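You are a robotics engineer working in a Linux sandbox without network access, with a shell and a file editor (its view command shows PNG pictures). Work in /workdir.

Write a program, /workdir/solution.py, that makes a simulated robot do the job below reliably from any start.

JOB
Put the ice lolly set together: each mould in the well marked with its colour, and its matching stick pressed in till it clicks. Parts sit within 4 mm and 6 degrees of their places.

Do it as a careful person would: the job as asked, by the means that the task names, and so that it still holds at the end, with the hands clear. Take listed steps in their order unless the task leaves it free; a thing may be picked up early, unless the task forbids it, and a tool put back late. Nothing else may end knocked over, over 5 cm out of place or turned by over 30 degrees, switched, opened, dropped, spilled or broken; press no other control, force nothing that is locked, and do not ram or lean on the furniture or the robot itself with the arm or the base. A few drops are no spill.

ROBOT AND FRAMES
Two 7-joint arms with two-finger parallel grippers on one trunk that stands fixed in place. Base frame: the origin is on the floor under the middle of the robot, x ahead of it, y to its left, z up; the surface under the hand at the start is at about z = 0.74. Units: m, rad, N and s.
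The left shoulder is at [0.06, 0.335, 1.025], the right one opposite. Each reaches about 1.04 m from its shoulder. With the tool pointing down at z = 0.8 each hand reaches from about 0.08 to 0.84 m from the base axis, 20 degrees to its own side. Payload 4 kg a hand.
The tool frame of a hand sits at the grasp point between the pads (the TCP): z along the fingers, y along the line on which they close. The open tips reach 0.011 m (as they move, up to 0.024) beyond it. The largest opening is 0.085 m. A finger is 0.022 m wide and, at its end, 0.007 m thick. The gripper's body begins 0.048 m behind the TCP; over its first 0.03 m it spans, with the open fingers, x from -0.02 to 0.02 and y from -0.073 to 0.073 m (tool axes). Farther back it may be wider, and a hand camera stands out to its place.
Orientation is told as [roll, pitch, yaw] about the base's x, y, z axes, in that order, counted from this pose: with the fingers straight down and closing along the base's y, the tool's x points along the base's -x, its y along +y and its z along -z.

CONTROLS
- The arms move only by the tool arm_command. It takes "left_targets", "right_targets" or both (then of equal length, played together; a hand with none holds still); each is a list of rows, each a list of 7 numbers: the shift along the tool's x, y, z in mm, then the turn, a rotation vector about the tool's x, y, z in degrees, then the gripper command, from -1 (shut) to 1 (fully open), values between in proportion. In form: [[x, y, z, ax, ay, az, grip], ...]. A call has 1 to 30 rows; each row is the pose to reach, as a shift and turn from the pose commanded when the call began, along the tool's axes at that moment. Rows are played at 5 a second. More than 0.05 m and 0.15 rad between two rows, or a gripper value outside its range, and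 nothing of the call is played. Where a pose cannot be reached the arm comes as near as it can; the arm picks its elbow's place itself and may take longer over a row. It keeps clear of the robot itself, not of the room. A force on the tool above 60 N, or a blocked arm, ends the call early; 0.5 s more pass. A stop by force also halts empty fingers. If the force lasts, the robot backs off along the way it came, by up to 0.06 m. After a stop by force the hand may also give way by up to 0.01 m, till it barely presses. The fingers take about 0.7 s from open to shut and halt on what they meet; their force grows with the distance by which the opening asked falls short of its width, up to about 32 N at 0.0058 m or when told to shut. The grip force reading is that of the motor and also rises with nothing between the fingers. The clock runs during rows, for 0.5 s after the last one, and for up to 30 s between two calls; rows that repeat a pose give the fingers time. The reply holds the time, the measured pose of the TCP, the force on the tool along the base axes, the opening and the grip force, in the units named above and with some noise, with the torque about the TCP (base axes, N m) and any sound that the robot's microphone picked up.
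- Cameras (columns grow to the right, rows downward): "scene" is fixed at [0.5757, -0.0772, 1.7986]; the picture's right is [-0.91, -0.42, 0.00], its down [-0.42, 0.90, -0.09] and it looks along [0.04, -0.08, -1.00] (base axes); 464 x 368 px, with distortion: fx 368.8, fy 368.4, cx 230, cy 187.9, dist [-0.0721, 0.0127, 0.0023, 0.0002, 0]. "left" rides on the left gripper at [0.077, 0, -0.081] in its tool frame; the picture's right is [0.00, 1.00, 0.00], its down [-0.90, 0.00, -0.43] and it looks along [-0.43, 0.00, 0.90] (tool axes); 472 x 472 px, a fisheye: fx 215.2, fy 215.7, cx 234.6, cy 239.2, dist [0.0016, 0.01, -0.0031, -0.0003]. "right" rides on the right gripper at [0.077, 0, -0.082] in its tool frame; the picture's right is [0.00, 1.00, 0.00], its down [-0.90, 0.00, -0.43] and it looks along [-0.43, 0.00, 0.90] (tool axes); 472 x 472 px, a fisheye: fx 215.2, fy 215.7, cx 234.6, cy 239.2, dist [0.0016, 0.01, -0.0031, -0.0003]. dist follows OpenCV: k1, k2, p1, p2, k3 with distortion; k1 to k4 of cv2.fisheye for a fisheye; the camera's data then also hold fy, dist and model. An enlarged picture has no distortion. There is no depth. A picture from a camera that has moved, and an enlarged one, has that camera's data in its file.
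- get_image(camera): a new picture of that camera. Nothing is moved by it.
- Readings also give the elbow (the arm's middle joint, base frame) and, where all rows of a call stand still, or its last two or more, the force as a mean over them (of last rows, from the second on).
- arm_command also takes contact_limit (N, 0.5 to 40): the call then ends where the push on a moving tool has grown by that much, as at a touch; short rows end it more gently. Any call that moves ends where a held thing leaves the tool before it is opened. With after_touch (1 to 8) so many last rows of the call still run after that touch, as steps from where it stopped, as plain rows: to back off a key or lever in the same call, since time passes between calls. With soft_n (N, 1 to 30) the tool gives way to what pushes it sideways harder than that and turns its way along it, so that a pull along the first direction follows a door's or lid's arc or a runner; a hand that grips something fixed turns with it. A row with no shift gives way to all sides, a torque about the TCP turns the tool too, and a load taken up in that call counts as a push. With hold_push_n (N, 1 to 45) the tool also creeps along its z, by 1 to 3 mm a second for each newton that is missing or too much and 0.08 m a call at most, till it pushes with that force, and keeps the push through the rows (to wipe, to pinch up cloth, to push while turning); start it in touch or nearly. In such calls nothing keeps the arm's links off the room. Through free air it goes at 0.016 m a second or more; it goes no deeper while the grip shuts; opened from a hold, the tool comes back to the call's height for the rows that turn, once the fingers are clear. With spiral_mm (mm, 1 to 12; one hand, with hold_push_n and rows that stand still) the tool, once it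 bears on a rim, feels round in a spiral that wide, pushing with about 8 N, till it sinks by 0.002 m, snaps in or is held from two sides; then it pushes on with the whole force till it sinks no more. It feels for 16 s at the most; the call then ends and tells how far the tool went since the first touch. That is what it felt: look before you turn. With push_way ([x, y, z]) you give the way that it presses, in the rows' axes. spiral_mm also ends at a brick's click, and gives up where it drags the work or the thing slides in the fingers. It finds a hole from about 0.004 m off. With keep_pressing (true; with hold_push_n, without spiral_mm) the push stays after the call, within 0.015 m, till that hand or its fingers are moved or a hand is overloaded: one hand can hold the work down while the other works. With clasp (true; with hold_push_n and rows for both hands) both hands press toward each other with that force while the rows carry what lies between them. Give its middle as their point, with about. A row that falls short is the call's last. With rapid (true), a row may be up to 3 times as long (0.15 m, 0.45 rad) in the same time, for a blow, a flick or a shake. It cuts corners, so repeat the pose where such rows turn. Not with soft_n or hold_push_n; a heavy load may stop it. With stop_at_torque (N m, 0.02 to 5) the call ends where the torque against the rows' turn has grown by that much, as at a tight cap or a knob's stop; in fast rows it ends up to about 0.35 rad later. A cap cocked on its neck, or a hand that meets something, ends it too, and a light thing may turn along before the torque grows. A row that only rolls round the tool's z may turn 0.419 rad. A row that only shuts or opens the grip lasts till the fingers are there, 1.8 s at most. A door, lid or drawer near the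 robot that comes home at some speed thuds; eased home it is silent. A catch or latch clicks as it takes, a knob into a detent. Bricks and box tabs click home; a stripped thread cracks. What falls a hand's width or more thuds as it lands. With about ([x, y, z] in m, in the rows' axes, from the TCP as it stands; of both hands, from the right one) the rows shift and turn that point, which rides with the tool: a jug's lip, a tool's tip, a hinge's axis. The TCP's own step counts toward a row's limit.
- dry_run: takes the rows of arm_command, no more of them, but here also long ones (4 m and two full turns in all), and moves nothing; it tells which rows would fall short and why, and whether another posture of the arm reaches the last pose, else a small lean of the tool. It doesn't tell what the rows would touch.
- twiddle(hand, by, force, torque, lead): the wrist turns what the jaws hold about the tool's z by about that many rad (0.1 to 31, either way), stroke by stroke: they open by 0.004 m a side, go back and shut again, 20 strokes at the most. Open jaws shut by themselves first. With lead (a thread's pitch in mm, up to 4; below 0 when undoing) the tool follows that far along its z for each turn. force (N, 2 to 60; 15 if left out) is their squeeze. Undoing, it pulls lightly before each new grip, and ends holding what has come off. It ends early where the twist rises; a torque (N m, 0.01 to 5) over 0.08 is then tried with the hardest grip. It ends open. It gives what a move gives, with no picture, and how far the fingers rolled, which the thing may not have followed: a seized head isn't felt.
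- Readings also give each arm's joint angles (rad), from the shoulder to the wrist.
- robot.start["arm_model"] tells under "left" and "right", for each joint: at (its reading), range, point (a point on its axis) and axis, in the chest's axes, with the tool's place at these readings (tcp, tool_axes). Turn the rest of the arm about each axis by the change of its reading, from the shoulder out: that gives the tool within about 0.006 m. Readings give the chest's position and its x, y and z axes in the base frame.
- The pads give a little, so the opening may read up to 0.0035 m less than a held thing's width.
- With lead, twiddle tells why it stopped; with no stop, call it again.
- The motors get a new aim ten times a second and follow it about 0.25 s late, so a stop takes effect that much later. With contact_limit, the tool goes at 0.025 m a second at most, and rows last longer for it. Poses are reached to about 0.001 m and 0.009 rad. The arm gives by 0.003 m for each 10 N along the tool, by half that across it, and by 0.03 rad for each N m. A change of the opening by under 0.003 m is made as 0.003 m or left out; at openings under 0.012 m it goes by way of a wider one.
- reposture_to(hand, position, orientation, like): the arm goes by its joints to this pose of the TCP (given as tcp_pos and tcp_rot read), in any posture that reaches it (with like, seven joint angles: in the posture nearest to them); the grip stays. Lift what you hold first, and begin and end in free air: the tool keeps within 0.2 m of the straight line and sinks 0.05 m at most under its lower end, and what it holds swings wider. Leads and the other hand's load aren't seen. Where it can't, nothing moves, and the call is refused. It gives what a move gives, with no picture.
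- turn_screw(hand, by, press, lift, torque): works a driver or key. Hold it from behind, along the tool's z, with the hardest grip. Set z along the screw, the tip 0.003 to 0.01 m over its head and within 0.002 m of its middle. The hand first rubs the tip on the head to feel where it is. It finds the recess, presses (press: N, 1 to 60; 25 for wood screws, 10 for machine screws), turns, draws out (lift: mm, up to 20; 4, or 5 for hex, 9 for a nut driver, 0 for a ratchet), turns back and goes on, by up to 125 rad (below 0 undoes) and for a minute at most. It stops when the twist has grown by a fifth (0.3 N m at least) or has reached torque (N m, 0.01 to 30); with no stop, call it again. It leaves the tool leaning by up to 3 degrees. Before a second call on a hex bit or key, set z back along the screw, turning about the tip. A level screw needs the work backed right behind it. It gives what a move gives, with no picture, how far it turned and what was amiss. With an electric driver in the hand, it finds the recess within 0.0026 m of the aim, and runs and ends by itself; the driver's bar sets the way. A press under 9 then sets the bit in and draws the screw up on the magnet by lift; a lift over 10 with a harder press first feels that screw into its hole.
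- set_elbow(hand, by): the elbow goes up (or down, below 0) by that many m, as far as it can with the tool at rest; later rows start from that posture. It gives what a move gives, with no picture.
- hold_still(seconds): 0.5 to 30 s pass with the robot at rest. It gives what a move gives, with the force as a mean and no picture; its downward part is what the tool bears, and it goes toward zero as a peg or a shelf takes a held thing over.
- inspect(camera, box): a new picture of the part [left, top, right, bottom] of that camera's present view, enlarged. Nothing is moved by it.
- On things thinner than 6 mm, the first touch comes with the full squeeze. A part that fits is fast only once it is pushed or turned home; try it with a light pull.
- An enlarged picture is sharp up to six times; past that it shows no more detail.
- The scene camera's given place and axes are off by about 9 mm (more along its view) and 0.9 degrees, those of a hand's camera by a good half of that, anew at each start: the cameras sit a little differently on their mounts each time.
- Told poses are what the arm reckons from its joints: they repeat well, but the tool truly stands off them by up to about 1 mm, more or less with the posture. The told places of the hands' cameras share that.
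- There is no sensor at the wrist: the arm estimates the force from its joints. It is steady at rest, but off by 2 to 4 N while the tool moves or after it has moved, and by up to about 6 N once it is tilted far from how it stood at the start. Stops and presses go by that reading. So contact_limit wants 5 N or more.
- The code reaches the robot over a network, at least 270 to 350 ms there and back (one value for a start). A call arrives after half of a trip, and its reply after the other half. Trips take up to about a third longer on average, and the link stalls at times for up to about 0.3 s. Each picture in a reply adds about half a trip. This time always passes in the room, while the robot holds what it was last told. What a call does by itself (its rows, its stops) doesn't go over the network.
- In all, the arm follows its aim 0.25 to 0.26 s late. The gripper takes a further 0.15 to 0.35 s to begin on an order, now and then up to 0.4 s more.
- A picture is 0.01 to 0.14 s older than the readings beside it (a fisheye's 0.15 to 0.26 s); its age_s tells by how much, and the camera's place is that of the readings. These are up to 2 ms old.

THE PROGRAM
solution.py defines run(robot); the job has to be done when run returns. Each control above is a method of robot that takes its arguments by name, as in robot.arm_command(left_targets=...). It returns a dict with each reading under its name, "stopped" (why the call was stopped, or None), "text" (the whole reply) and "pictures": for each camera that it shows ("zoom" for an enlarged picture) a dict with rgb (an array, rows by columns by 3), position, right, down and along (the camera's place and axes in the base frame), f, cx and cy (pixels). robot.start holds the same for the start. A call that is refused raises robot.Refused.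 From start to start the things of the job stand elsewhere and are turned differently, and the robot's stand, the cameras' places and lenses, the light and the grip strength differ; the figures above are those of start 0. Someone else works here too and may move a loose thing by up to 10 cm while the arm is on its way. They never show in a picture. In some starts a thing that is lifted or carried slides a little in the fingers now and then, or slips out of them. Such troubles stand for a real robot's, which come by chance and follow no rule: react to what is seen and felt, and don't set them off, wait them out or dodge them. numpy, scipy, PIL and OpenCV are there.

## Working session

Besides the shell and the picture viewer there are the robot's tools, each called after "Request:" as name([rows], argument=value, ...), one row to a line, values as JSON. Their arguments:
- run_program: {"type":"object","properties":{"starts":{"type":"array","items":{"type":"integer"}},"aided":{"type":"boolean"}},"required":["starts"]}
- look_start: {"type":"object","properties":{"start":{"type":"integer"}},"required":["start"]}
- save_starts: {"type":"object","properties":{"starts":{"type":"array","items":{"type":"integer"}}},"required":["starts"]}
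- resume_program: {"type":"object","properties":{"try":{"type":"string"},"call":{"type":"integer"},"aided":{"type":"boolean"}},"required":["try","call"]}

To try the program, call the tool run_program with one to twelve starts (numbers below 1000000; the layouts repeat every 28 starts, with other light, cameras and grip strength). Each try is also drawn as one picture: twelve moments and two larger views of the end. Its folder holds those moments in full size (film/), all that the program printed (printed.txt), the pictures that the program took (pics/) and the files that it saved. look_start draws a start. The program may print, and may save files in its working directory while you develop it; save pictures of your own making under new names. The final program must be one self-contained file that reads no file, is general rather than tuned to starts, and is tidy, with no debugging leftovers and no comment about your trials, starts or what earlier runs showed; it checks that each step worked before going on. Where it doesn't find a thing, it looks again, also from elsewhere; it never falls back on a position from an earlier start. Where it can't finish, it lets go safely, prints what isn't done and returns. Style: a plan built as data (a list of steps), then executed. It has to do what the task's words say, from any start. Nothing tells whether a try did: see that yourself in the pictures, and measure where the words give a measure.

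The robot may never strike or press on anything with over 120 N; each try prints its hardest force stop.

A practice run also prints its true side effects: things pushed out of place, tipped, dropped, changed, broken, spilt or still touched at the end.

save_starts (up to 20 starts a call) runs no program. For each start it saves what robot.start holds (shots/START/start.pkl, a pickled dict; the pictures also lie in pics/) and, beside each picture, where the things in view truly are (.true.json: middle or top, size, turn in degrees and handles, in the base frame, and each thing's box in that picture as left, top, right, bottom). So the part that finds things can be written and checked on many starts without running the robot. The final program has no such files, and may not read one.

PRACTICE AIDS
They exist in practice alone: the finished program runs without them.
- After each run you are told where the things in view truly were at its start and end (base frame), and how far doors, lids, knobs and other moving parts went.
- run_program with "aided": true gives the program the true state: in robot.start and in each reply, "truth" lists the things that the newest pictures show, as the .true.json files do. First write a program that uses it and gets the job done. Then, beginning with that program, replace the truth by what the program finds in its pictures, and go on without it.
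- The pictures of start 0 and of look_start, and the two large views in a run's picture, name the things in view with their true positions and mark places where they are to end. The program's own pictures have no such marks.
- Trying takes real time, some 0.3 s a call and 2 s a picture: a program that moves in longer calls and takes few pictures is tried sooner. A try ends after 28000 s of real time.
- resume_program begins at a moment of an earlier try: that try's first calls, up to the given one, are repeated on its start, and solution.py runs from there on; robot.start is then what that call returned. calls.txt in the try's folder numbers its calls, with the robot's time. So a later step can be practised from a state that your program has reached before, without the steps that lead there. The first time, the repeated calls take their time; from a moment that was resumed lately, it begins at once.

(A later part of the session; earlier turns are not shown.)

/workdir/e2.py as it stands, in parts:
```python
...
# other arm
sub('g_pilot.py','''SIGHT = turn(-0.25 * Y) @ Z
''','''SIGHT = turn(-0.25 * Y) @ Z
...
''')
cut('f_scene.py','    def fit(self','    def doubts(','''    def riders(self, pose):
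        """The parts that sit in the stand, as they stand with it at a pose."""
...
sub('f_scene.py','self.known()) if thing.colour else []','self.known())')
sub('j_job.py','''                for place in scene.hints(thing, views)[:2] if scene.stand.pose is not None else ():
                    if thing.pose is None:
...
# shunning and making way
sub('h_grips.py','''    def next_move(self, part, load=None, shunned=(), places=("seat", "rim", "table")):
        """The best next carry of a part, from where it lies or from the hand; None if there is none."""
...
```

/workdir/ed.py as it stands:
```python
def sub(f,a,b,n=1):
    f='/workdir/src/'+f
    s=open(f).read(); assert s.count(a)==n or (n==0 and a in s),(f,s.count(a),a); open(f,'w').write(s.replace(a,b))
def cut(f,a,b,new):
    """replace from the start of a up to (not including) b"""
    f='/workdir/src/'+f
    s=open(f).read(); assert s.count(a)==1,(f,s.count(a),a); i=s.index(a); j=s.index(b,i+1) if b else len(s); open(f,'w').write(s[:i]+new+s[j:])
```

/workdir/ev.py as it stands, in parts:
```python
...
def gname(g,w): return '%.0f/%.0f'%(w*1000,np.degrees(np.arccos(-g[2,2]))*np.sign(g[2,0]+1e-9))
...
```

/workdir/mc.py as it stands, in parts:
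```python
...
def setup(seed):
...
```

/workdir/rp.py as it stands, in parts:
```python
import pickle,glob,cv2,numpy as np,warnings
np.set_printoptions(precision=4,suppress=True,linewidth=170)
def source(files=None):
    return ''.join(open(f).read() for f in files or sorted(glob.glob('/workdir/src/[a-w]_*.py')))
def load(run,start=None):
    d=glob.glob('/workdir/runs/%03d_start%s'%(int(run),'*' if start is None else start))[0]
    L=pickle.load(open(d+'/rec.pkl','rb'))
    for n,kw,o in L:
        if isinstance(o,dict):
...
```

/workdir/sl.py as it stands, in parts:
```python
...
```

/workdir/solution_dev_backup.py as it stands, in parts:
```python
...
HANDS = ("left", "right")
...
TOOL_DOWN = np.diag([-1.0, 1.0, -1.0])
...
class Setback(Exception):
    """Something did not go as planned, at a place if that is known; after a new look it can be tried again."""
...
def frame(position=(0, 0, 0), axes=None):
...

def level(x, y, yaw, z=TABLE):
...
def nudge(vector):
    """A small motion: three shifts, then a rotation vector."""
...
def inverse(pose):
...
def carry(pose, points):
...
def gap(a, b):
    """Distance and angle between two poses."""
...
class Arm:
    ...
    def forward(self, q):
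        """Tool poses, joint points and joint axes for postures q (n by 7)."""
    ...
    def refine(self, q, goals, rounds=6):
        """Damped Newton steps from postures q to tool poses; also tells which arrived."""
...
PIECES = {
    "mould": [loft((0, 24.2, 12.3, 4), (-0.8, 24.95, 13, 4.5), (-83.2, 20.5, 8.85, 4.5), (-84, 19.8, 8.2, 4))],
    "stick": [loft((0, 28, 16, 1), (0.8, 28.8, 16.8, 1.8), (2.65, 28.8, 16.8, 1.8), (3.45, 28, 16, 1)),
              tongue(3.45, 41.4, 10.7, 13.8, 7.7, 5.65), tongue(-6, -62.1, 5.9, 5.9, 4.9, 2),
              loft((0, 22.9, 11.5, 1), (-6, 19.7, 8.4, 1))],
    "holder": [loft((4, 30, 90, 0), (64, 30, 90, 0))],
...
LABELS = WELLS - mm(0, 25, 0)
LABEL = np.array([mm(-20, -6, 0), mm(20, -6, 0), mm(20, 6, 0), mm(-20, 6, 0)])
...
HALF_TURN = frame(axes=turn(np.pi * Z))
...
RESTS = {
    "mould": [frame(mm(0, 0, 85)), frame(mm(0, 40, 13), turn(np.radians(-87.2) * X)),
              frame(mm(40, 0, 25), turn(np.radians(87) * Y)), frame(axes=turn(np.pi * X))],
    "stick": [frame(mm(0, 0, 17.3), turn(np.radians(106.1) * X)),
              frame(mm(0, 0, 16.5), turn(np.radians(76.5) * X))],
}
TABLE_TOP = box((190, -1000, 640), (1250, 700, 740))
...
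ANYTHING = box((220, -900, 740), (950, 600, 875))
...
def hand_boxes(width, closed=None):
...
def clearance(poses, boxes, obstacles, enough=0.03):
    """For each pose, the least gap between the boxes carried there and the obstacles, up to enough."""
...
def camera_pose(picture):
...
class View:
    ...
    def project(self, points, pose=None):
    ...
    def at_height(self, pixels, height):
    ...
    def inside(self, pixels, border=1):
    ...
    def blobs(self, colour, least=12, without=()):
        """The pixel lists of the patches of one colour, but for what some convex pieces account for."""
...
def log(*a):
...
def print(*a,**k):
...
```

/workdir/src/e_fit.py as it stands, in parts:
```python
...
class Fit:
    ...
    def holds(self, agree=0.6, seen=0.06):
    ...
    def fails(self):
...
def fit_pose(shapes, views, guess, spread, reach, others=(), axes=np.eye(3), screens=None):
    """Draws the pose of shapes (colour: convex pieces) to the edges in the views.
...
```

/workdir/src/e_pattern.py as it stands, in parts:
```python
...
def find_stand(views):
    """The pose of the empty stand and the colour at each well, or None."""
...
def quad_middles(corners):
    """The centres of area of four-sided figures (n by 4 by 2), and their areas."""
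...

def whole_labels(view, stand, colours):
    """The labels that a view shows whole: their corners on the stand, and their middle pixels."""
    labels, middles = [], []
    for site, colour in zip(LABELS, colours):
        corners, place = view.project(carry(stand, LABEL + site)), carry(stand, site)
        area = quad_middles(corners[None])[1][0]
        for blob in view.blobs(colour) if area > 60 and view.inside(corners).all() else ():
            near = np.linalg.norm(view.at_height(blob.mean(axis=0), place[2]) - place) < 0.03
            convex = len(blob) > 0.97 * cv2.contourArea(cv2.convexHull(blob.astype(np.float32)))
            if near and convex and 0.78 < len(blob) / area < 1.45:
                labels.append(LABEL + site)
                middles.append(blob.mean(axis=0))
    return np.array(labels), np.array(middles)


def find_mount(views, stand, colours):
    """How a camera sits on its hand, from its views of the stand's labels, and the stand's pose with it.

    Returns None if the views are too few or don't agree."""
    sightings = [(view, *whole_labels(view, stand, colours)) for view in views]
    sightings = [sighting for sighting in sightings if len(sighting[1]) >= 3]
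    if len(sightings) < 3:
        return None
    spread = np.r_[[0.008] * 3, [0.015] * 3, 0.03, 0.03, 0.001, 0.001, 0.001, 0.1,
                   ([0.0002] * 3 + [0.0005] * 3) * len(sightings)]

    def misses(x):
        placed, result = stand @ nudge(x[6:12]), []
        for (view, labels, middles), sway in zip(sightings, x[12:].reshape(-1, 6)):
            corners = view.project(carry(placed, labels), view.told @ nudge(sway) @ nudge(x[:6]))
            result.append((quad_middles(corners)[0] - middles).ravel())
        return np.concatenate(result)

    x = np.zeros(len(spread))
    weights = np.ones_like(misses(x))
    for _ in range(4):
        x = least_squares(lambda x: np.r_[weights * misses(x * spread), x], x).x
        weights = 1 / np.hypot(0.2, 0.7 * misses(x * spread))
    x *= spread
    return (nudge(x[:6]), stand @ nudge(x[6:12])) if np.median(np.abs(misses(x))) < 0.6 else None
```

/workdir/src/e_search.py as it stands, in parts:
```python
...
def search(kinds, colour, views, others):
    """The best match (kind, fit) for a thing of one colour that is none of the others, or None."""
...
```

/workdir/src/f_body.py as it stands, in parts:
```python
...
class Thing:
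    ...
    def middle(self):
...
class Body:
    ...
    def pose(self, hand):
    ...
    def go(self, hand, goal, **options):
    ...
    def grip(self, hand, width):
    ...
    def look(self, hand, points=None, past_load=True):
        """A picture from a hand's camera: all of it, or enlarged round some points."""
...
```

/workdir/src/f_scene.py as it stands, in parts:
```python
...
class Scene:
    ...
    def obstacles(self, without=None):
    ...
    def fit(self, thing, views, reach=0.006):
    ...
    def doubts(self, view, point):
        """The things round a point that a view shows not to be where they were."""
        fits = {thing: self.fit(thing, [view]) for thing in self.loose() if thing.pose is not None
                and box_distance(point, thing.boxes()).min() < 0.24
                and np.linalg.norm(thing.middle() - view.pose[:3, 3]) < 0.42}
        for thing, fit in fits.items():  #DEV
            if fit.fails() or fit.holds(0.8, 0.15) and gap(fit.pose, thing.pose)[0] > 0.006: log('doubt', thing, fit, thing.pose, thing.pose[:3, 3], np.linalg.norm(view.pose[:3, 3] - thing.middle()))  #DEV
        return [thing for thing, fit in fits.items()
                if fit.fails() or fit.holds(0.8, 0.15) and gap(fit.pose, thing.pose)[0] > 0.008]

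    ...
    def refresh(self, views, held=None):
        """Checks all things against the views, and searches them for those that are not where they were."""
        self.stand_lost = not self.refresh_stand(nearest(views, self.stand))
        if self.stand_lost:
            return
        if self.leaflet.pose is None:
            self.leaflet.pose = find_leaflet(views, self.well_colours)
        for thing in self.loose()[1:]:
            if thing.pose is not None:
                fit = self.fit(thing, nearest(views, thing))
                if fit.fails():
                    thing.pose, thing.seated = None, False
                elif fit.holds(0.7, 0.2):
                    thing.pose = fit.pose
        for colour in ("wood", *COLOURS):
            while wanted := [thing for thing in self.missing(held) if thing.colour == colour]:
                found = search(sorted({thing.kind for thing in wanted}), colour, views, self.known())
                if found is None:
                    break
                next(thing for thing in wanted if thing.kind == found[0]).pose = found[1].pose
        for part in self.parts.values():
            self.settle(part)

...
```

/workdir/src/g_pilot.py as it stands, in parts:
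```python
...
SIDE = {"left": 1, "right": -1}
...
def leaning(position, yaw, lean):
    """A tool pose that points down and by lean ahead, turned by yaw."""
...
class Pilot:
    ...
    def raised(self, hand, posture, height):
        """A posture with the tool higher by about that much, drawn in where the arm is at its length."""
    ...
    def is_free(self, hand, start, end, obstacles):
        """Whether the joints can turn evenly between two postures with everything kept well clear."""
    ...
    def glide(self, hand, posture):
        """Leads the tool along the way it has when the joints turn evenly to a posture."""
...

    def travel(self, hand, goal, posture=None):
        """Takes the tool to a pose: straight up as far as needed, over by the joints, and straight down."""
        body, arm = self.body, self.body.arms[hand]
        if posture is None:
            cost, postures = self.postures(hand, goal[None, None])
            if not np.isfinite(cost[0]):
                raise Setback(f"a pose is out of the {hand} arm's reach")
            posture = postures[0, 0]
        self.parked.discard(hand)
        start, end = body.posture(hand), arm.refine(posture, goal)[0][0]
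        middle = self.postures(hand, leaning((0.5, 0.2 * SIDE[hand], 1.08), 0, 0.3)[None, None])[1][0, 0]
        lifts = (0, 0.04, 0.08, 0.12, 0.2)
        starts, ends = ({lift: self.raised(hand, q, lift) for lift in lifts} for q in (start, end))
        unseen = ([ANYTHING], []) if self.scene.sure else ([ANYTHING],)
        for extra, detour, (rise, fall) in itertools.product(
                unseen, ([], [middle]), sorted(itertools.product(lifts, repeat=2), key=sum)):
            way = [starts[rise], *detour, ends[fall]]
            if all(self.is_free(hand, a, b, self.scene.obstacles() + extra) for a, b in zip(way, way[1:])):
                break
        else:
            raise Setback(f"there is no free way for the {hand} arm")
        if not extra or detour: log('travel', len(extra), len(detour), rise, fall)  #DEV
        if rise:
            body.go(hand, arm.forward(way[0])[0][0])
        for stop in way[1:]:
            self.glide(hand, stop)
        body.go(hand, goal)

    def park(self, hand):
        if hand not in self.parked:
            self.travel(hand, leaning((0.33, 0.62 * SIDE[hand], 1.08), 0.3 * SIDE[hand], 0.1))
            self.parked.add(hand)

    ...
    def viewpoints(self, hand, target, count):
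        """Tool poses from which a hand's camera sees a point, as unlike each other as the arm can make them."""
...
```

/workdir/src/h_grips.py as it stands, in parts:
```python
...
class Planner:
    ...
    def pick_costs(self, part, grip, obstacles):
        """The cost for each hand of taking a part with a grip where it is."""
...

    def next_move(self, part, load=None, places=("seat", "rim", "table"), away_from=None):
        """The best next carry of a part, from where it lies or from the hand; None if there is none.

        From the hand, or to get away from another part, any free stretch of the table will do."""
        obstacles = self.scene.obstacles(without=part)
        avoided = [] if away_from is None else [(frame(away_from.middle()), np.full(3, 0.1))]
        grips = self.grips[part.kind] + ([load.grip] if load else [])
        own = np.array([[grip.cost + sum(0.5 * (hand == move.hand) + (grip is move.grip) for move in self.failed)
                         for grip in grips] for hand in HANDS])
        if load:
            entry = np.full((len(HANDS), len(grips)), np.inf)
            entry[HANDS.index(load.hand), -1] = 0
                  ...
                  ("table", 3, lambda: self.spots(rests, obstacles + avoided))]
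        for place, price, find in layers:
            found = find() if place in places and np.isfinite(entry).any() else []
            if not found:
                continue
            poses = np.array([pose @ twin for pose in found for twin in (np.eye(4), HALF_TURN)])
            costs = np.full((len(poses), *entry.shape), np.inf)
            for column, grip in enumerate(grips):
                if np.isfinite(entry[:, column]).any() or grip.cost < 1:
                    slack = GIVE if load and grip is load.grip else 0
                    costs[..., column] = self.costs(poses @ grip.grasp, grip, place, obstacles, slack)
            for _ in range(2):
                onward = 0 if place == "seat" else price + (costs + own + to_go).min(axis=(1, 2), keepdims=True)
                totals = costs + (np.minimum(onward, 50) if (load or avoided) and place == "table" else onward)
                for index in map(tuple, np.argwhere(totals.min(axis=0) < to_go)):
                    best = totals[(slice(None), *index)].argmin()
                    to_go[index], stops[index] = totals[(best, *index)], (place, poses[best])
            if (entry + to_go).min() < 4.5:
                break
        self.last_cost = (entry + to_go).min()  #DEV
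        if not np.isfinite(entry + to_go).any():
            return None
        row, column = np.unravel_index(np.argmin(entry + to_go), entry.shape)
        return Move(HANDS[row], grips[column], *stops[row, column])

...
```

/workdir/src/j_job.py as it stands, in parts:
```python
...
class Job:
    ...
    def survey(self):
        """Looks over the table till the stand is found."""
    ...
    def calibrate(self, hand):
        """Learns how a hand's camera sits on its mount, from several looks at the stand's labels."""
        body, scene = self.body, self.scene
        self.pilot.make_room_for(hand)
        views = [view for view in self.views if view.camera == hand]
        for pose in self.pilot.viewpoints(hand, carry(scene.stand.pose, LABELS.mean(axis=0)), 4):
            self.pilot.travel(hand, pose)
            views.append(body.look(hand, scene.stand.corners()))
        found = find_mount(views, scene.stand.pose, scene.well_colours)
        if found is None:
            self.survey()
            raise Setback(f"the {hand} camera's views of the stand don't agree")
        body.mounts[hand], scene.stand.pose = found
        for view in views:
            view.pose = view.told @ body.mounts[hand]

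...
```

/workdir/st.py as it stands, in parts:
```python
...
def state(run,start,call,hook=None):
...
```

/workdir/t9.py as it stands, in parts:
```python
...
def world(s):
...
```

```bash
cd /workdir && grep -h -B1 -A2 "not where it was" runs/017_start301587/log.txt | cut -c1-200; grep -h doubt runs/017_*/log.txt | cut -c1-200 | head -20; grep -h -E "travel|glide" runs/017_*/log.txt | awk '{print $2,$3,$4}' | sort | uniq -c
```

```text
[380] doubt yellow stick seen 0.30 agree 0.97 bare 0.00 d [ 6.8  5.6 -0. ] r [0.5 0.3 0.5] [0.56597738 0.28801594 0.75718319] 0.3519
[380] >>>> seat stick blue: the yellow stick is not where it was
[397] stand seen 0.74 agree 0.87 bare 0.05 d [-4.2  2.7 -0.2] r [ 0.  -0.   0.1] 3
[397] MOVE blue stick False right 28/-58 seat [ 0.661 -0.027] 1.0243 927.5000
--
[452] doubt wood holder seen 0.31 agree 0.99 bare 0.00 d [6.3 5.1 1.3] r [ 0. -0.  0.] [0.55987388 0.4003588  0.73865009] 0.3112
[452] >>>> seat stick green: the wood holder is not where it was
[469] stand seen 0.00 agree 0.00 bare 0.00 d [0. 0. 0.] r [0. 0. 0.] 1
[469] MOVE green stick True right 12/80skew table [ 0.5  -0.26] 3.6992 1095.3000
--
[553] doubt orange stick seen 0.31 agree 0.95 bare 0.00 d [5.7 6.8 0.1] r [-0.8  0.4 -1.6] [0.7413924  0.13988844 0.7554019 ] 0.4060
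[553] >>>> seat stick yellow: the orange stick is not where it was
[568] stand seen 2.47 agree 0.91 bare 0.00 d [3.7 0.5 0.6] r [-0.   0.  -0.2] 3
[568] MOVE yellow stick False left 28/-106 table [0.5  0.16] 5.1515 1352.1000
[577] doubt wood holder seen 0.34 agree 0.89 bare 0.00 d [-8.3 -2.1  0.6] r [ 0.   0.  -1.8] [0.56637255 0.40705687 0.73473926] 0.3202
[577] >>>> seat stick yellow: the wood holder is not where it was
[591] stand seen 0.33 agree 0.85 bare 0.06 d [-3.3 -0.5  0. ] r [-0. -0.  0.] 2
[591] MOVE yellow stick False left 28/106 table [0.5  0.16] 5.2953 1422.0000
[270] doubt red stick seen 0.21 agree 1.00 bare 0.00 d [ 6.1 -2.3  0.1] r [0.2 0.5 1. ] [ 0.50404792 -0.28761603  0.75602758] 0.3284
[145] doubt red mould seen 0.20 agree 1.00 bare 0.00 d [4.6 4.7 0.6] r [0.3 2.8 0.9] [0.63470063 0.16215923 0.82099822] 0.2698
[145] doubt orange stick seen 0.22 agree 0.96 bare 0.00 d [ 5.9  2.7 -0.1] r [ 0.6  1.9 -1.4] [0.73938685 0.14157131 0.75697023] 0.3193
[163] doubt wood holder seen 0.41 agree 0.98 bare 0.00 d [ 7.6  0.2 -0.3] r [ 0.  -0.   0.5] [0.55937335 0.40041665 0.73846846] 0.4160
[163] doubt purple stick seen 0.22 agree 0.96 bare 0.00 d [ 6.8  2.6 -0. ] r [-0.3 -0.3 -0.5] [0.72215879 0.21447505 0.75763781] 0.3070
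[163] doubt yellow stick seen 0.31 agree 0.99 bare 0.00 d [ 6.2  1.9 -0.3] r [-0.3 -1.5 -1.3] [0.56597738 0.28801594 0.75718319] 0.3224
[380] doubt wood holder seen 0.47 agree 0.93 bare 0.00 d [4.3 6.1 1.6] r [ 0.  -0.   0.5] [0.55937335 0.40041665 0.73846846] 0.3944
[380] doubt yellow stick seen 0.30 agree 0.97 bare 0.00 d [ 6.8  5.6 -0. ] r [0.5 0.3 0.5] [0.56597738 0.28801594 0.75718319] 0.3519
[405] doubt wood holder seen 0.47 agree 0.94 bare 0.00 d [3.2 5.5 1.5] r [ 0.  -0.   0.4] [0.55987388 0.4003588  0.73865009] 0.3874
[405] doubt yellow stick seen 0.31 agree 0.97 bare 0.00 d [ 6.3  5.1 -0. ] r [0.5 0.9 0.6] [0.56621188 0.28845707 0.75654468] 0.3431
[421] doubt stand seen 0.65 agree 0.99 bare 0.00 d [ 4.  -4.8 -0.4] r [-0.  -0.  -0.3] [ 0.65314991 -0.06251505  0.7396023 ] 0.2066
[421] doubt orange stick seen 0.15 agree 0.98 bare 0.00 d [ 3.4 -5.6 -0.7] r [ 0.   1.7 -1.8] [0.74072202 0.14239579 0.75670414] 0.3608
[452] doubt wood holder seen 0.31 agree 0.99 bare 0.00 d [6.3 5.1 1.3] r [ 0. -0.  0.] [0.55987388 0.4003588  0.73865009] 0.3112
[553] doubt orange stick seen 0.31 agree 0.95 bare 0.00 d [5.7 6.8 0.1] r [-0.8  0.4 -1.6] [0.7413924  0.13988844 0.7554019 ] 0.4060
[577] doubt wood holder seen 0.34 agree 0.89 bare 0.00 d [-8.3 -2.1  0.6] r [ 0.   0.  -1.8] [0.56637255 0.40705687 0.73473926] 0.3202
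[623] doubt wood holder seen 0.50 agree 0.97 bare 0.00 d [2.4 5.6 2. ] r [ 0.  -0.  -0.1] [0.55983867 0.400895   0.73738836] 0.3555
[623] doubt orange stick seen 0.30 agree 0.99 bare 0.00 d [6.3 6.9 0.3] r [-0.9  0.3 -1.4] [0.74210088 0.13959786 0.7547693 ] 0.3945
     18 glide left True
     24 glide right True
      1 travel 0 1
      6 travel 1 1
```

```bash
cd /workdir && cat t9.py | head -40; cat > mkcal.py <<'EOF'
"""collect calibration cases from runs -> v/cal/*.pkl (raw pictures)"""
import os; os.environ['OPENBLAS_NUM_THREADS']='1'
from rp import *
import sys,os
os.makedirs('v/cal',exist_ok=True)
for r in sys.argv[1:]:
  for d in sorted(glob.glob('runs/%03d_start*'%int(r))):
    s=int(d.split('start')[1]); L=pickle.load(open(d+'/rec.pkl','rb'))
    first=next((i for i,(n,kw,o) in enumerate(L) if isinstance(o,dict) and min(o.get('left_width',1),o.get('right_width',1))<0.08),100)
    pics=[(n,kw,o) for n,kw,o in L[:min(first,100)] if n in('start','inspect','get_image')]
    pickle.dump((s,pics),open('v/cal/%s.pkl'%d[5:],'wb')); print(d,first,len(pics),end='; ')
EOF
python3 mkcal.py 14 16 17
```

```text
from rp import *
exec(source())
import json,time,sys
def world(s):
    seen=[]; things=[]
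    for c in ['scene','left','right']:
        for t in json.load(open(f'/workdir/shots/{s}/pics/000_{c}.true.json'))['things']:
            if (t['name'],t['centre']) in seen: continue
            seen.append((t['name'],t['centre'])); n=t['name'].split(); R=turn(np.radians(t['yaw'])*Z)@turn(np.radians(t['tilt'])*X); c0=np.array(t['centre'])
            if n[-1]=='stand': things.append(Thing('stand','',level(*c0[:2],np.radians(t['yaw']))))
            elif n[-1]=='holder': things.append(Thing('holder','wood',level(*c0[:2],np.radians(t['yaw']))))
            elif n[-1]=='mould': things.append(Thing('mould',n[0],frame(c0+R@[0,0,.0425],R)))
            elif n[-1]=='stick':
                P=frame(c0+R@[0,0,.010],R)
                if t['tilt']==106: P=frame([*P[:2,3],TABLE+.0173],turn(np.radians(t['yaw'])*Z)@RESTS['stick'][0][:3,:3])
                things.append(Thing('stick',n[0],P))
    return things
COLS=['green','blue','purple','red','orange','yellow']
class Sc:
    def __init__(s,th): s.things=th; s.stand=[t for t in th if t.kind=='stand'][0]
    def obstacles(s,without=None): return [TABLE_TOP,*ROOM]+[b for t in s.things if t is not without for b in t.boxes()]
    def seat(s,p): return s.stand.pose@frame(WELLS[COLS.index(p.colour)]+SEAT_HEIGHT*Z)
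class R:
    def __init__(s,i): s.start=pickle.load(open(f'shots/{i}/start.pkl','rb'))
def gname(g):
    z=g.grasp[:3,2]; t=np.degrees(np.arccos(-z[2]))*np.sign(g.grasp[2,0]+1e-9); return '%.0f/%.0f'%(g.width*1000,t)+('' if np.allclose(g.aim,g.grasp) else 's%.0f'%np.degrees(gap(g.aim,g.grasp)[1]))
if __name__=='__main__':
  for kind in RESTS:
    for g in grips_for(kind)[::2]:
        c=clearance(np.array([backed(g.aim,d) for d in (0,.01,.02,.03)]),hand_boxes(g.opening),SOLIDS[kind]).min()
        if c<0.001: print('own',kind,gname(g),round(c*1000,1))
  for s in map(int,sys.argv[1:]):
    th=world(s); sc=Sc(th); b=Body(R(s)); pl=Planner(Pilot(b,sc),sc); t0=time.time(); out=[]
    far=sc.stand.pose[0,1]>0
    order=[('mould',c) for c in COLOURS]+[('stick',c) for c in (COLOURS if far else COLOURS[3:]+COLOURS[:3])]
    for k,c in order:
        p=[t for t in th if t.kind==k and t.colour==c]
        if not p:
            th.append(Thing(k,c,sc.seat(Thing(k,c)))); out.append('?'); continue
        p=p[0]; o=c[0]+':'
runs/014_start1 103 19; runs/014_start11 95 19; runs/014_start2 101 19; runs/014_start4 93 19; runs/014_start5 102 19; runs/014_start7 96 19; runs/016_start10 96 19; runs/016_start12 100 19; runs/016_start13 102 19; runs/016_start14 98 19; runs/016_start15 110 18; runs/016_start16 162 19; runs/016_start4 94 19; runs/016_start6 93 19; runs/016_start8 105 18; runs/016_start9 105 19; runs/017_start110088 106 19; runs/017_start137445 100 20; runs/017_start164802 92 19; runs/017_start192159 98 19; runs/017_start219516 100 19; runs/017_start246873 94 19; runs/017_start274230 98 19; runs/017_start28017 102 18; runs/017_start301587 98 19; runs/017_start55374 103 19; runs/017_start8 105 18; runs/017_start82731 103 18; 
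```

```bash
cd /workdir && python3 - <<'EOF'
s=open('evcal.py').read()
s=s.replace("""h=c; T=frame(o[h+'_tcp_pos'],Rotation.from_euler('xyz',o[h+'_tcp_rot']).as_matrix()@TOOL_DOWN)""","""h=c; o=pics[0][2]; T=v.told@inverse(camera_pose(o['pictures'][h]))@frame(o[h+'_tcp_pos'],Rotation.from_euler('xyz',o[h+'_tcp_rot']).as_matrix()@TOOL_DOWN)""")
open('evcal.py','w').write(s)
EOF
python3 evcal.py
```

```text
014_start1       | 000003.6611 stand [0.9 0.4] parts rms 1.7 (16) | 0001.6666 stand [0.1 1.2] parts rms 1.3 (12)
014_start11      | 100001.6345 stand [-0.2  0.8] parts rms 1.1 (18) | 1003.6355 stand [-0.  -0.4] parts rms 2.1 (11)
014_start2       | 100004.6666 stand [0.4 0.3] parts rms 1.6 (17) | 1006.6666 stand [-0.3  1. ] parts rms 1.6 (12)
014_start4       | 100026.6666 stand [0.3 0.9] parts rms 1.1 (21) | 0001.5665 stand [0.8 0.5] parts rms 1.0 (7)
014_start5       | 000003.6565 stand [0.  0.9] parts rms 1.2 (18) | 0001.6655 stand [0.5 0.2] parts rms 1.3 (12)
014_start7       | 200005.6652 stand [1.3 1.2] parts rms 2.2 (23) | 0004.6666 stand [1.  0.6] parts rms 0.8 (9)
016_start10      | 330006.6666 stand [-0.6 -0.1] parts rms 1.7 (19) | 0001.6666 stand [0.1 0.3] parts rms 1.0 (12)
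016_start12      | 110024.6666 stand [-0.4 -0.6] parts rms 1.9 (21) | 0000.6655 stand [1.3 0.6] parts rms 1.2 (10)
016_start13      | 233001.6666 stand [-0.7 -0.3] parts rms 1.7 (20) | 0000.6666 stand [-0.4 -0.6] parts rms 2.0 (11)
016_start14      | 000024.6656 stand [ 0.8 -1.9] parts rms 2.6 (20) | 0000.6645 stand [0.4 0.1] parts rms 0.7 (9)
016_start15      | 000003.6666 stand [-0.7  1. ] parts rms 1.3 (22) | 000.1666 stand [0.3 0.8] parts rms 0.7 (6)
016_start16      | 220001.6456 stand [ 1.1 -0.2] parts rms 1.7 (19) | 0000.6626 stand [ 0.6 -1. ] parts rms 1.8 (10)
016_start4       | 100026.6666 stand [0.4 0.8] parts rms 1.2 (21) | 0000.5665 stand [0.6 0.5] parts rms 1.5 (7)
016_start6       | 000003.6646 stand [0.2 0.4] parts rms 1.1 (17) | 0003.6666 stand [ 0.2 -0.7] parts rms 1.7 (16)
016_start8       | 100002.6646 stand [0.2 1.4] parts rms 1.5 (13) | 200.6666 stand [-0.8 -0.8] parts rms 2.1 (10)
016_start9       | 110022.6536 stand [-1.4 -0.7] parts rms 1.9 (22) | 0000.6366 stand [-0.6 -0.3] parts rms 1.6 (10)
017_start110088  | 110012.6446 stand [ 0.8 -0.8] parts rms 1.4 (22) | 0001.6366 stand [ 0.9 -0.9] parts rms 1.3 (8)
017_start137445  | 000011.5532 stand [0.2 1.2] parts rms 1.5 (19) | 0000.1313 FAIL
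017_start164802  | 100005.6665 stand [0.6 0.5] parts rms 1.4 (18) | 0001.6666 stand [-0.5 -1.5] parts rms 2.1 (12)
017_start192159  | 320004.6666 stand [-0.6 -0.7] parts rms 1.6 (21) | 0000.6445 stand [ 0.7 -0.3] parts rms 1.6 (8)
017_start219516  | 000006.6666 stand [ 1.1 -0.2] parts rms 1.8 (21) | 0003.6666 stand [0.  0.5] parts rms 1.4 (10)
017_start246873  | 310005.6666 stand [0.5 0. ] parts rms 1.2 (21) | 1002.6666 stand [-0.7  0.1] parts rms 1.5 (10)
017_start274230  | 000001.3562 stand [0.5 0.6] parts rms 1.5 (17) | 0001.6666 stand [0. 0.] parts rms 1.2 (15)
017_start28017   | 410001.6666 stand [-0.2 -0.7] parts rms 1.6 (17) | 300.2665 stand [ 2.5 -0.4] parts rms 1.7 (7)
017_start301587  | 100004.6666 stand [3.2 0.8] parts rms 3.0 (16) | 2001.6666 stand [0.  0.2] parts rms 0.8 (16)
017_start55374   | 330036.6666 stand [0.9 1.3] parts rms 2.2 (17) | 0000.6354 stand [0.2 0. ] parts rms 1.1 (9)
017_start8       | 100002.6646 stand [0.1 1.3] parts rms 1.5 (13) | 300.6666 stand [-1.  -0.8] parts rms 1.6 (10)
017_start82731   | 420000.6666 stand [ 0.3 -0.9] parts rms 1.8 (15) | 300.0666 stand [ 0.8 -0.5] parts rms 1.8 (10)
mean 1.6692693306161233 max 9.0 p90 2.07943621662937
```

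```bash
cd /workdir && cat ed.py && python3 - <<'EOF'
from ed import *
cut('src/e_pattern.py','def whole_labels','def find_mount','''def whole_labels(view, stand, colours):
    """The labels that a view shows whole: their corners on the stand, and their middle pixels."""
    labels, middles = [], []
    for site, colour in zip(LABELS, colours):
        corners, place = view.project(carry(stand, LABEL + site)), carry(stand, site)
        area = quad_middles(corners[None])[1][0]
        for blob in view.blobs(colour) if area > 60 and view.inside(corners).all() else ():
            spots = view.at_height(blob, place[2]) - place
            near = np.linalg.norm(spots.mean(axis=0)) < 0.03
            convex = len(blob) > 0.97 * cv2.contourArea(cv2.convexHull(blob.astype(np.float32)))
            if near and convex and 0.55 < len(blob) / area < 1.45 and np.ptp(spots @ stand[:3, 0]) > 0.0345:
                labels.append(LABEL + site)
                middles.append(blob.mean(axis=0))
    return np.array(labels), np.array(middles)


''')
EOF
python3 evcal.py
```

```text
def sub(f,a,b,n=1):
    f='/workdir/src/'+f
    s=open(f).read(); assert s.count(a)==n or (n==0 and a in s),(f,s.count(a),a); open(f,'w').write(s.replace(a,b))
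def cut(f,a,b,new):
    """replace from the start of a up to (not including) b"""
    f='/workdir/src/'+f
    s=open(f).read(); assert s.count(a)==1,(f,s.count(a),a); i=s.index(a); j=s.index(b,i+1) if b else len(s); open(f,'w').write(s[:i]+new+s[j:])
014_start1       | 000003.6611 stand [0.9 0.4] parts rms 1.7 (16) | 0001.6666 stand [0.1 1.2] parts rms 1.3 (12)
014_start11      | 100001.6345 stand [-0.2  0.8] parts rms 1.1 (18) | 1003.6355 stand [-0.  -0.4] parts rms 2.1 (11)
014_start2       | 100004.6666 stand [0.4 0.3] parts rms 1.6 (17) | 1006.6666 stand [-0.3  1. ] parts rms 1.6 (12)
014_start4       | 100026.6666 stand [0.3 0.9] parts rms 1.1 (21) | 0001.5665 stand [0.8 0.5] parts rms 1.0 (7)
014_start5       | 000003.6565 stand [0.  0.9] parts rms 1.2 (18) | 0001.6655 stand [0.5 0.2] parts rms 1.3 (12)
014_start7       | 200005.6652 stand [1.3 1.2] parts rms 2.2 (23) | 0004.6666 stand [1.  0.6] parts rms 0.8 (9)
016_start10      | 330006.6666 stand [-0.6 -0.1] parts rms 1.7 (19) | 0001.6666 stand [0.1 0.3] parts rms 1.0 (12)
016_start12      | 110024.6666 stand [-0.4 -0.6] parts rms 1.9 (21) | 0000.6655 stand [1.3 0.6] parts rms 1.2 (10)
016_start13      | 233001.6666 stand [-0.7 -0.3] parts rms 1.7 (20) | 0000.6666 stand [-0.4 -0.6] parts rms 2.0 (11)
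016_start14      | 000024.6656 stand [ 0.8 -1.9] parts rms 2.6 (20) | 0000.6645 stand [0.4 0.1] parts rms 0.7 (9)
016_start15      | 000003.6666 stand [-0.7  1. ] parts rms 1.3 (22) | 000.1666 stand [0.3 0.8] parts rms 0.7 (6)
016_start16      | 220001.6456 stand [ 1.1 -0.2] parts rms 1.7 (19) | 0000.6626 stand [ 0.6 -1. ] parts rms 1.8 (10)
016_start4       | 100026.6666 stand [0.4 0.8] parts rms 1.2 (21) | 0000.5665 stand [0.6 0.5] parts rms 1.5 (7)
016_start6       | 000003.6646 stand [0.2 0.4] parts rms 1.1 (17) | 0003.6666 stand [ 0.2 -0.7] parts rms 1.7 (16)
016_start8       | 100002.6646 stand [0.2 1.4] parts rms 1.5 (13) | 200.6666 stand [-0.8 -0.8] parts rms 2.1 (10)
016_start9       | 110022.6536 stand [-1.4 -0.7] parts rms 1.9 (22) | 0000.6366 stand [-0.6 -0.3] parts rms 1.6 (10)
017_start110088  | 110012.6446 stand [ 0.8 -0.8] parts rms 1.4 (22) | 0001.6366 stand [ 0.9 -0.9] parts rms 1.3 (8)
017_start137445  | 000011.5532 stand [0.2 1.2] parts rms 1.5 (19) | 0000.1313 FAIL
017_start164802  | 100005.6665 stand [0.6 0.5] parts rms 1.4 (18) | 0001.6666 stand [-0.5 -1.5] parts rms 2.1 (12)
017_start192159  | 320004.6666 stand [-0.6 -0.7] parts rms 1.6 (21) | 0000.6445 stand [ 0.7 -0.3] parts rms 1.6 (8)
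017_start219516  | 000006.6666 stand [ 1.1 -0.2] parts rms 1.8 (21) | 0003.6666 stand [0.  0.5] parts rms 1.4 (10)
017_start246873  | 310005.6666 stand [0.5 0. ] parts rms 1.2 (21) | 1002.6666 stand [-0.7  0.1] parts rms 1.5 (10)
017_start274230  | 000001.3562 stand [0.5 0.6] parts rms 1.5 (17) | 0001.6666 stand [0. 0.] parts rms 1.2 (15)
017_start28017   | 410001.6666 stand [-0.2 -0.7] parts rms 1.6 (17) | 300.2665 stand [ 2.5 -0.4] parts rms 1.7 (7)
017_start301587  | 100004.6666 stand [3.2 0.8] parts rms 3.0 (16) | 2001.6666 stand [0.  0.2] parts rms 0.8 (16)
017_start55374   | 330036.6666 stand [0.9 1.3] parts rms 2.2 (17) | 0000.6354 stand [0.2 0. ] parts rms 1.1 (9)
017_start8       | 100002.6646 stand [0.1 1.3] parts rms 1.5 (13) | 300.6666 stand [-1.  -0.8] parts rms 1.6 (10)
017_start82731   | 420000.6666 stand [ 0.3 -0.9] parts rms 1.8 (15) | 300.0666 stand [ 0.8 -0.5] parts rms 1.8 (10)
mean 1.6692693306161233 max 9.0 p90 2.07943621662937Traceback (most recent call last):
  File "<stdin>", line 2, in <module>
  File "/workdir/ed.py", line 7, in cut
    s=open(f).read(); assert s.count(a)==1,(f,s.count(a),a); i=s.index(a); j=s.index(b,i+1) if b else len(s); open(f,'w').write(s[:i]+new+s[j:])
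      ~~~~^^^
FileNotFoundError: [Errno 2] No such file or directory: '/workdir/src/src/e_pattern.py'
```

```bash
cd /workdir && python3 - <<'EOF'
from ed import *
cut('e_pattern.py','def whole_labels','def find_mount','''def whole_labels(view, stand, colours):
    """The labels that a view shows whole: their corners on the stand, and their middle pixels."""
    labels, middles = [], []
    for site, colour in zip(LABELS, colours):
        corners, place = view.project(carry(stand, LABEL + site)), carry(stand, site)
        area = quad_middles(corners[None])[1][0]
        for blob in view.blobs(colour) if area > 60 and view.inside(corners).all() else ():
            spots = view.at_height(blob, place[2]) - place
            near = np.linalg.norm(spots.mean(axis=0)) < 0.03
            convex = len(blob) > 0.97 * cv2.contourArea(cv2.convexHull(blob.astype(np.float32)))
            if near and convex and 0.55 < len(blob) / area < 1.45 and np.ptp(spots @ stand[:3, 0]) > 0.0345:
                labels.append(LABEL + site)
                middles.append(blob.mean(axis=0))
    return np.array(labels), np.array(middles)


''')
EOF
python3 evcal.py | grep -E "137445|301587|mean|start1 |start14"
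cat > evcal2.py <<'EOF'
from evcal import *
def find_mounts(views, stand, colours):
    sightings = [(view, *whole_labels(view, stand, colours)) for view in views]
    sightings = [sighting for sighting in sightings if len(sighting[1]) >= 3]
    spread = np.r_[0.03, 0.03, 0.001, 0.001, 0.001, 0.1, ([0.008] * 3 + [0.015] * 3) * 2,
                   ([SW] * 3 + [SR] * 3) * len(sightings)]
    def misses(x):
        placed, result = stand @ nudge(x[:6]), []
        mounts=dict(zip(HANDS,map(nudge,x[6:18].reshape(2,6))))
        for (view, labels, middles), sway in zip(sightings, x[18:].reshape(-1, 6)):
            corners = view.project(carry(placed, labels), view.told @ nudge(sway) @ mounts[view.camera])
            result.append((quad_middles(corners)[0] - middles).ravel())
        return np.concatenate(result)
    x = np.zeros(len(spread))
    weights = np.ones_like(misses(x))
    for _ in range(4):
        x = least_squares(lambda x: np.r_[weights * misses(x * spread), x], x).x
        weights = 1 / np.hypot(0.2, 0.7 * misses(x * spread))
    x *= spread
    return dict(zip(HANDS,map(nudge,x[6:18].reshape(2,6)))), stand @ nudge(x[:6]), np.median(np.abs(misses(x)))
def two(f):
    s,sur,zoom=case(f); th=world(s%28); true=[t for t in th if t.kind=='stand'][0].pose
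    stand,cols=find_stand(sur); o=f[6:-4].ljust(16); E=[]
    M,stand,res=find_mounts(sur+zoom['left']+zoom['right'],stand,cols); o+='res %.2f stand %s'%(res,np.round(1000*(stand-true)[:2,3],1))
    for h in ('right','left'):
        D=[]
        for v in [v for v in sur if v.camera==h]:
            v.pose=v.told@M[h]
            for t in th:
                if t.kind in RESTS and np.linalg.norm(t.middle()-v.pose[:3,3])<0.45:
                    ft=fit_pose({t.colour:PIECES[t.kind]},[v],t.pose,(0.015,0.015,0.0005,0.01,0.01,0.05),0.008,[u for u in th if u is not t])
                    if ft.holds(0.75,0.15): D.append(np.linalg.norm((ft.pose-t.pose)[:2,3]))
        E.append(1000*np.sqrt(np.mean(np.square(D)))); o+=' rms %.1f'%E[-1]
    return o,E
for SW,SR in ((0.0002,0.0005),(0.0004,0.001)):
    Rs=Pool(2).map(two,sorted(glob.glob('v/cal/*.pkl')),1)
    [print(r[0]) for r in Rs if max(r[1])>2.0]
    E=np.array([r[1] for r in Rs]); print('mean',E.mean(),'max',E.max(),'p90',np.percentile(E,90))
EOF
python3 evcal2.py
```

```text
014_start1       | 410005.6666 stand [0.7 0.5] parts rms 1.6 (16) | 2005.6666 stand [0.1 1.2] parts rms 1.2 (12)
016_start14      | 300036.6666 stand [ 0.8 -1.8] parts rms 2.0 (20) | 0001.6666 stand [0.4 0.1] parts rms 0.7 (9)
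017_start137445  | 000036.6666 stand [0.1 1.1] parts rms 1.4 (19) | 0000.5656 stand [-0.5  0. ] parts rms 1.3 (11)
017_start301587  | 200006.6666 stand [3.2 0.8] parts rms 2.9 (16) | 0005.6666 stand [-0.   0.2] parts rms 0.8 (16)
mean 1.4706493730538719 max 2.910983975415669 p90 1.9858891511877794
014_start11     res 0.06 stand [-0.3  0.2] rms 1.2 rms 2.2
017_start192159 res 0.06 stand [-0.1 -0.5] rms 1.5 rms 2.1
017_start28017  res 0.11 stand [ 0.9 -0.6] rms 1.7 rms 2.1
017_start301587 res 0.14 stand [1.5 0.6] rms 2.4 rms 1.4
mean 1.4195713949897788 max 2.420207568780121 p90 1.9536041205052852
017_start192159 res 0.06 stand [-0.2 -0.5] rms 1.5 rms 2.2
017_start301587 res 0.06 stand [1.6 0.5] rms 2.4 rms 1.5
mean 1.3543726283349948 max 2.3940536418053893 p90 1.8256603769951185
```

```bash
cd /workdir && for v in "0.0004 0.001" "0.0003 0.0015" "0.0006 0.0015"; do set -- $v; sed -i -E "s/\(\[0\.000[0-9]+\] \* 3 \+ \[0\.00[0-9]+\] \* 3\) \* len/([$1] * 3 + [$2] * 3) * len/" src/e_pattern.py; grep "len(sightings)\]" src/e_pattern.py; python3 evcal.py q; done
```

```text
                   ([0.0004] * 3 + [0.001] * 3) * len(sightings)]
mean 1.432849146867584 max 2.8471610605139372 p90 1.869375050824717
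                   ([0.0003] * 3 + [0.0015] * 3) * len(sightings)]
mean 1.4302751852724238 max 2.799807404857503 p90 1.8779244999217415
                   ([0.0006] * 3 + [0.0015] * 3) * len(sightings)]
mean 1.4266556188616548 max 2.832605206574807 p90 1.8970658420516366
```

```bash
cd /workdir && sed -i -E "s/\(\[0\.000[0-9]+\] \* 3 \+ \[0\.00[0-9]+\] \* 3\) \* len/([0.0004] * 3 + [0.001] * 3) * len/" src/e_pattern.py && python3 - <<'EOF'
from ed import *
cut('j_job.py','''        for pose in self.pilot.viewpoints(hand, carry(scene.stand.pose, LABELS.mean(axis=0)), 4):''','''        if found is None:
            self.survey()''','''        found = None
        for count, pose in enumerate(self.pilot.viewpoints(hand, carry(scene.stand.pose, LABELS.mean(axis=0)), 9), 1):
            self.pilot.travel(hand, pose)
            views.append(body.look(hand, scene.stand.corners()))
            if count >= 5 and (found := find_mount(views, scene.stand.pose, scene.well_colours)):
                break
''')
sub('f_scene.py','''        return [thing for thing, fit in fits.items()
                if fit.fails() or fit.holds(0.8, 0.15) and gap(fit.pose, thing.pose)[0] > 0.008]''','''        return [thing for thing, fit in fits.items() if fit.fails() or fit.holds(0.8, 0.15)
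                and gap(fit.pose, thing.pose)[0] > 0.003 + 0.025 * gap(view.pose, thing.pose)[0]]''')
cut('g_pilot.py','    def travel(','    def park(','''    def arch(self, hand, start, end):
        """Postures between two others, each raised where the tool would sink on the way."""
        stops = np.linspace(start, end, 6)[1:-1]
        heights = self.body.arms[hand].forward(stops)[0][:, 2, 3]
        return [self.raised(hand, stop, 1.04 - height) for stop, height in zip(stops, heights)]

    def routes(self, hand, start, end):
        """Lists of postures that lead from over one posture to over another, the plainest first."""
        lifts = (0, 0.04, 0.08, 0.12, 0.2)
        starts, ends = ({lift: self.raised(hand, q, lift) for lift in lifts} for q in (start, end))
        middle = self.postures(hand, leaning((0.5, 0.2 * SIDE[hand], 1.08), 0, 0.3)[None, None])[1][0, 0]
        for detour, (rise, fall) in itertools.product(([], [middle]), sorted(itertools.product(lifts, repeat=2), key=sum)):
            yield [starts[rise], *detour, ends[fall]]
        for first, last in ((starts[lift], ends[lift]) for lift in (0.12, 0.2)):
            yield [first, *self.arch(hand, first, last), last]
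            yield [first, *self.arch(hand, first, middle), middle, *self.arch(hand, middle, last), last]

    def travel(self, hand, goal, posture=None):
        """Takes the tool to a pose: straight up as far as needed, over by the joints, and straight down."""
        body, arm = self.body, self.body.arms[hand]
        if posture is None:
            cost, postures = self.postures(hand, goal[None, None])
            if not np.isfinite(cost[0]):
                raise Setback(f"a pose is out of the {hand} arm's reach")
            posture = postures[0, 0]
        start, end = body.posture(hand), arm.refine(posture, goal)[0][0]
        known = self.scene.obstacles()
        worlds = [known + [ANYTHING], known] if self.scene.sure else [known + [ANYTHING]]
        way = next((way for obstacles in worlds for way in self.routes(hand, start, end)
                    if all(self.is_free(hand, a, b, obstacles) for a, b in zip(way, way[1:]))), None)
        if way is None:
            raise Setback(f"there is no free way for the {hand} arm")
        if len(way) > 2: log('travel', len(way))  #DEV
        self.parked.discard(hand)
        if not np.allclose(way[0], start):
            body.go(hand, arm.forward(way[0])[0][0])
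        for stop in way[1:]:
            self.glide(hand, stop)
        body.go(hand, goal)

''')
EOF
cat > t13.py <<'EOF'
import os; os.environ['OPENBLAS_NUM_THREADS']='1'
from st import *
import time
G,job=state(17,164802,100000)
N={}; exec(source(),N); N['log']=print
b,sc=job.body,job.scene; h='right'; p=N['Pilot'](b,sc); arm=b.arms[h]
middle=p.postures(h,N['leaning']((0.33,-0.62,1.08),-.3,.1)[None,None])[1][0,0]
t0=time.time()
for w in p.routes(h,b.posture(h),middle):
    ok=[p.is_free(h,a,c,sc.obstacles()+[N['ANYTHING']]) for a,c in zip(w,w[1:])]
    if len(w)>3: print(ok,arm.forward(np.array(w))[0][:,2,3])
print(time.time()-t0)
EOF
python3 t13.py
```

```text
[np.True_, np.True_, np.True_, np.True_, np.True_] [0.9371 1.0572 1.0609 1.058  1.0608 1.2   ]
[np.True_, np.True_, np.True_, np.True_, np.True_, np.True_, np.True_, np.True_, np.True_, np.True_] [0.9371 1.0727 1.0403 1.0559 1.0504 1.0836 1.0904 1.1072 1.1321 1.1636 1.2   ]
[np.True_, np.True_, np.True_, np.True_, np.True_] [1.0171 1.0623 1.0604 1.0536 1.1386 1.28  ]
[np.True_, np.True_, np.True_, np.True_, np.True_, np.True_, np.True_, np.True_, np.True_, np.True_] [1.0171 1.0636 1.0458 1.0769 1.058  1.0836 1.1081 1.1418 1.1833 1.2303 1.28  ]
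0.4311203956604004
```

```bash
cd /workdir && python3 - <<'EOF'
from ed import *
sub('h_grips.py','''places=("seat", "rim", "table"), away_from=None):
        """The best next carry of a part, from where it lies or from the hand; None if there is none.

        From the hand, or to get away from another part, any free stretch of the table will do."""''','''places=("seat", "rim", "table"), away_from=None, thorough=False):
        """The best next carry of a part, from where it lies or from the hand; None if there is none.

        From the hand, or to get away from another part, any free stretch of the table will do.
        The unwelcome grips are considered for later carries only in a thorough search."""''')
sub('h_grips.py','''or grip.cost < 1:''','''or grip.cost < 1 or thorough:''')
sub('h_grips.py','''        if not np.isfinite(entry + to_go).any():
            return None
''','''        if not np.isfinite(entry + to_go).any():
            return None if thorough else self.next_move(part, load, places, away_from, thorough=True)
''')
EOF
python3 - <<'EOF'
import pickle
for r in pickle.load(open('/workdir/v/mc.pkl','rb')):
    if not r[0]: print(r[2].split()[0],end=' ')
EOF
```

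```text
11 14 21 47 56 61 65 69 93 97 101 113 114 116 120 121 131 135 137 142 148 157 186 198 199 
```

```bash
cd /workdir && python3 mc.py 11 14 21 47 56 61 65 69 93 97 101 113 114 116 120 121 131 135 137 142 148 157 186 198 199
```

```text
mould 0 of 24
stick 0 of 1
11 L11 k1 mould xy [0.4  0.22] up [ 0.  0. -1.] near 138 stand: NONE 5s
14 L14 k1 mould xy [0.61 0.  ] up [ 0.  0. -1.] near 42 stand: NONE 4s
21 L21 k3 mould ON xy [ 0.72 -0.18] up [ 0.  0. -1.] near 0 stand: NONE 6s
47 L19 k1 mould xy [0.79 0.22] up [ 0.  0. -1.] near 95 leaflet: (orange stick) NONE 11s
56 L0 k4 mould xy [ 0.67 -0.19] up [-1.   0.   0.1] near 12 stand: (blue stick) NONE 12s
61 L5 k5 mould xy [0.42 0.25] up [ 0.  0. -1.] near 57 holder: (orange stick) NONE 12s
65 L9 k2 mould xy [ 0.7  -0.19] up [ 0.  0. -1.] near 42 stand: (orange mould) (purple stick) NONE 20s
69 L13 k0 mould xy [ 0.59 -0.3 ] up [-1.   0.   0.1] near 10 stand: (red stick) (yellow mould) (blue stick) (red mould) NONE 24s
93 L9 k11 stick xy [ 0.6  -0.75] up [ 0.   1.  -0.3] near 11 holder: NONE 0s
97 L13 k1 mould xy [ 0.56 -0.45] up [ 0. -1.  0.] near 13 stand: (blue stick) (red stick) (orange mould) NONE 6s
101 L17 k3 mould ON xy [ 0.42 -0.09] up [ 0.  0. -1.] near 0 stand: NONE 5s
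113 L1 k3 mould xy [ 0.4  -0.33] up [ 0.  0. -1.] near 28 mould: (orange mould) NONE 13s
114 L2 k1 mould xy [ 0.47 -0.17] up [ 0.  0. -1.] near 23 mould: (yellow mould) (green stick) (red mould) NONE 26s
116 L4 k2 mould xy [ 0.67 -0.28] up [ 0.  0. -1.] near 25 stand: (blue stick) (orange mould) NONE 17s
120 L8 k3 mould xy [ 0.68 -0.15] up [ 0.  0. -1.] near 26 stand: (green stick) NONE 2s
121 L9 k3 mould xy [ 0.39 -0.47] up [ 0.  0. -1.] near 166 stand: NONE 4s
131 L19 k5 mould xy [0.54 0.06] up [ 0.  0. -1.] near 75 stand: (orange stick) NONE 11s
135 L23 k5 mould xy [0.82 0.12] up [ 0. -1.  0.] near 31 leaflet: NONE 0s
137 L25 k5 mould xy [ 0.44 -0.08] up [ 0.  0. -1.] near 61 stand: NONE 5s
142 L2 k0 mould xy [ 0.61 -0.32] up [ 0.  0. -1.] near 36 stick: (blue stick) (red mould) (yellow mould) NONE 24s
148 L8 k1 mould ON xy [ 0.57 -0.  ] up [ 0.  0. -1.] near 0 stand: (green mould) (yellow mould) NONE 19s
157 L17 k0 mould xy [0.53 0.03] up [ 0.  0. -1.] near 30 stand: (green mould) (orange stick) NONE 19s
186 L18 k0 mould ON xy [ 0.57 -0.26] up [ 0.  0. -1.] near 0 stand: NONE 4s
198 L2 k4 mould xy [ 0.75 -0.14] up [ 0.  0. -1.] near 79 stand: NONE 5s
199 L3 k5 mould xy [ 0.56 -0.25] up [ 0.  0. -1.] near 38 stand: NONE 5s
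```

```bash
cd /workdir && cat > t15.py <<'EOF'
from mc import *
s,k,sc,pl,p,on=setup(11); obs=sc.obstacles(without=p)
rests=RESTS['mould']
for g in pl.grips['mould'][::2]:
    e=pl.pick_costs(p,g,obs); o=''
    for r in rests:
        c=min(clearance(level(0.5,0,0)@r@tw@g.grasp,hand_boxes(g.opening,g.width),[TABLE_TOP]) if (r@tw@g.grasp)[2,2]<-0.1 else -1 for tw in (np.eye(4),))
        c=max((clearance(level(0.5,0,0)@r@tw@g.grasp,hand_boxes(g.opening,g.width),[TABLE_TOP]) if (r@tw@g.grasp)[2,2]<-0.1 else -1) for tw in (np.eye(4),HALF_TURN))
        o+=' %7.1f'%(1000*c)
    print(gname(g).ljust(10),e.round(1),o)
EOF
python3 t15.py | tail -18
```

```text
50/-48     [inf inf]     30.0     3.9 -1000.0 -1000.0
50/-60     [inf inf]     30.0     5.6 -1000.0 -1000.0
26/-48     [inf inf]     30.0 -1000.0    11.2 -1000.0
26/-60     [inf inf]     28.6 -1000.0    12.3 -1000.0
48/-75     [inf inf]    -14.5     3.6 -1000.0 -1000.0
48/-90     [inf inf]  -1000.0     5.3 -1000.0 -1000.0
48/-110    [inf inf]  -1000.0     2.0 -1000.0    -1.2
48/70      [inf inf]     30.0     2.8 -1000.0 -1000.0
48/90      [inf inf]  -1000.0     5.3 -1000.0 -1000.0
48/110     [inf inf]  -1000.0     2.0 -1000.0   -41.7
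24/-75     [inf inf]    -14.8 -1000.0    11.7 -1000.0
24/-90     [inf inf]  -1000.0 -1000.0    13.2 -1000.0
24/-110    [inf inf]  -1000.0 -1000.0    10.2    -1.6
24/70      [inf inf]     30.0 -1000.0    11.0 -1000.0
24/90      [inf inf]  -1000.0 -1000.0    13.2 -1000.0
24/110     [inf inf]  -1000.0 -1000.0    10.2   -42.1
44/-135    [1.8 inf]  -1000.0    -4.0 -1000.0    30.0
44/135     [1.1 0.4]  -1000.0     0.9 -1000.0    30.0
```

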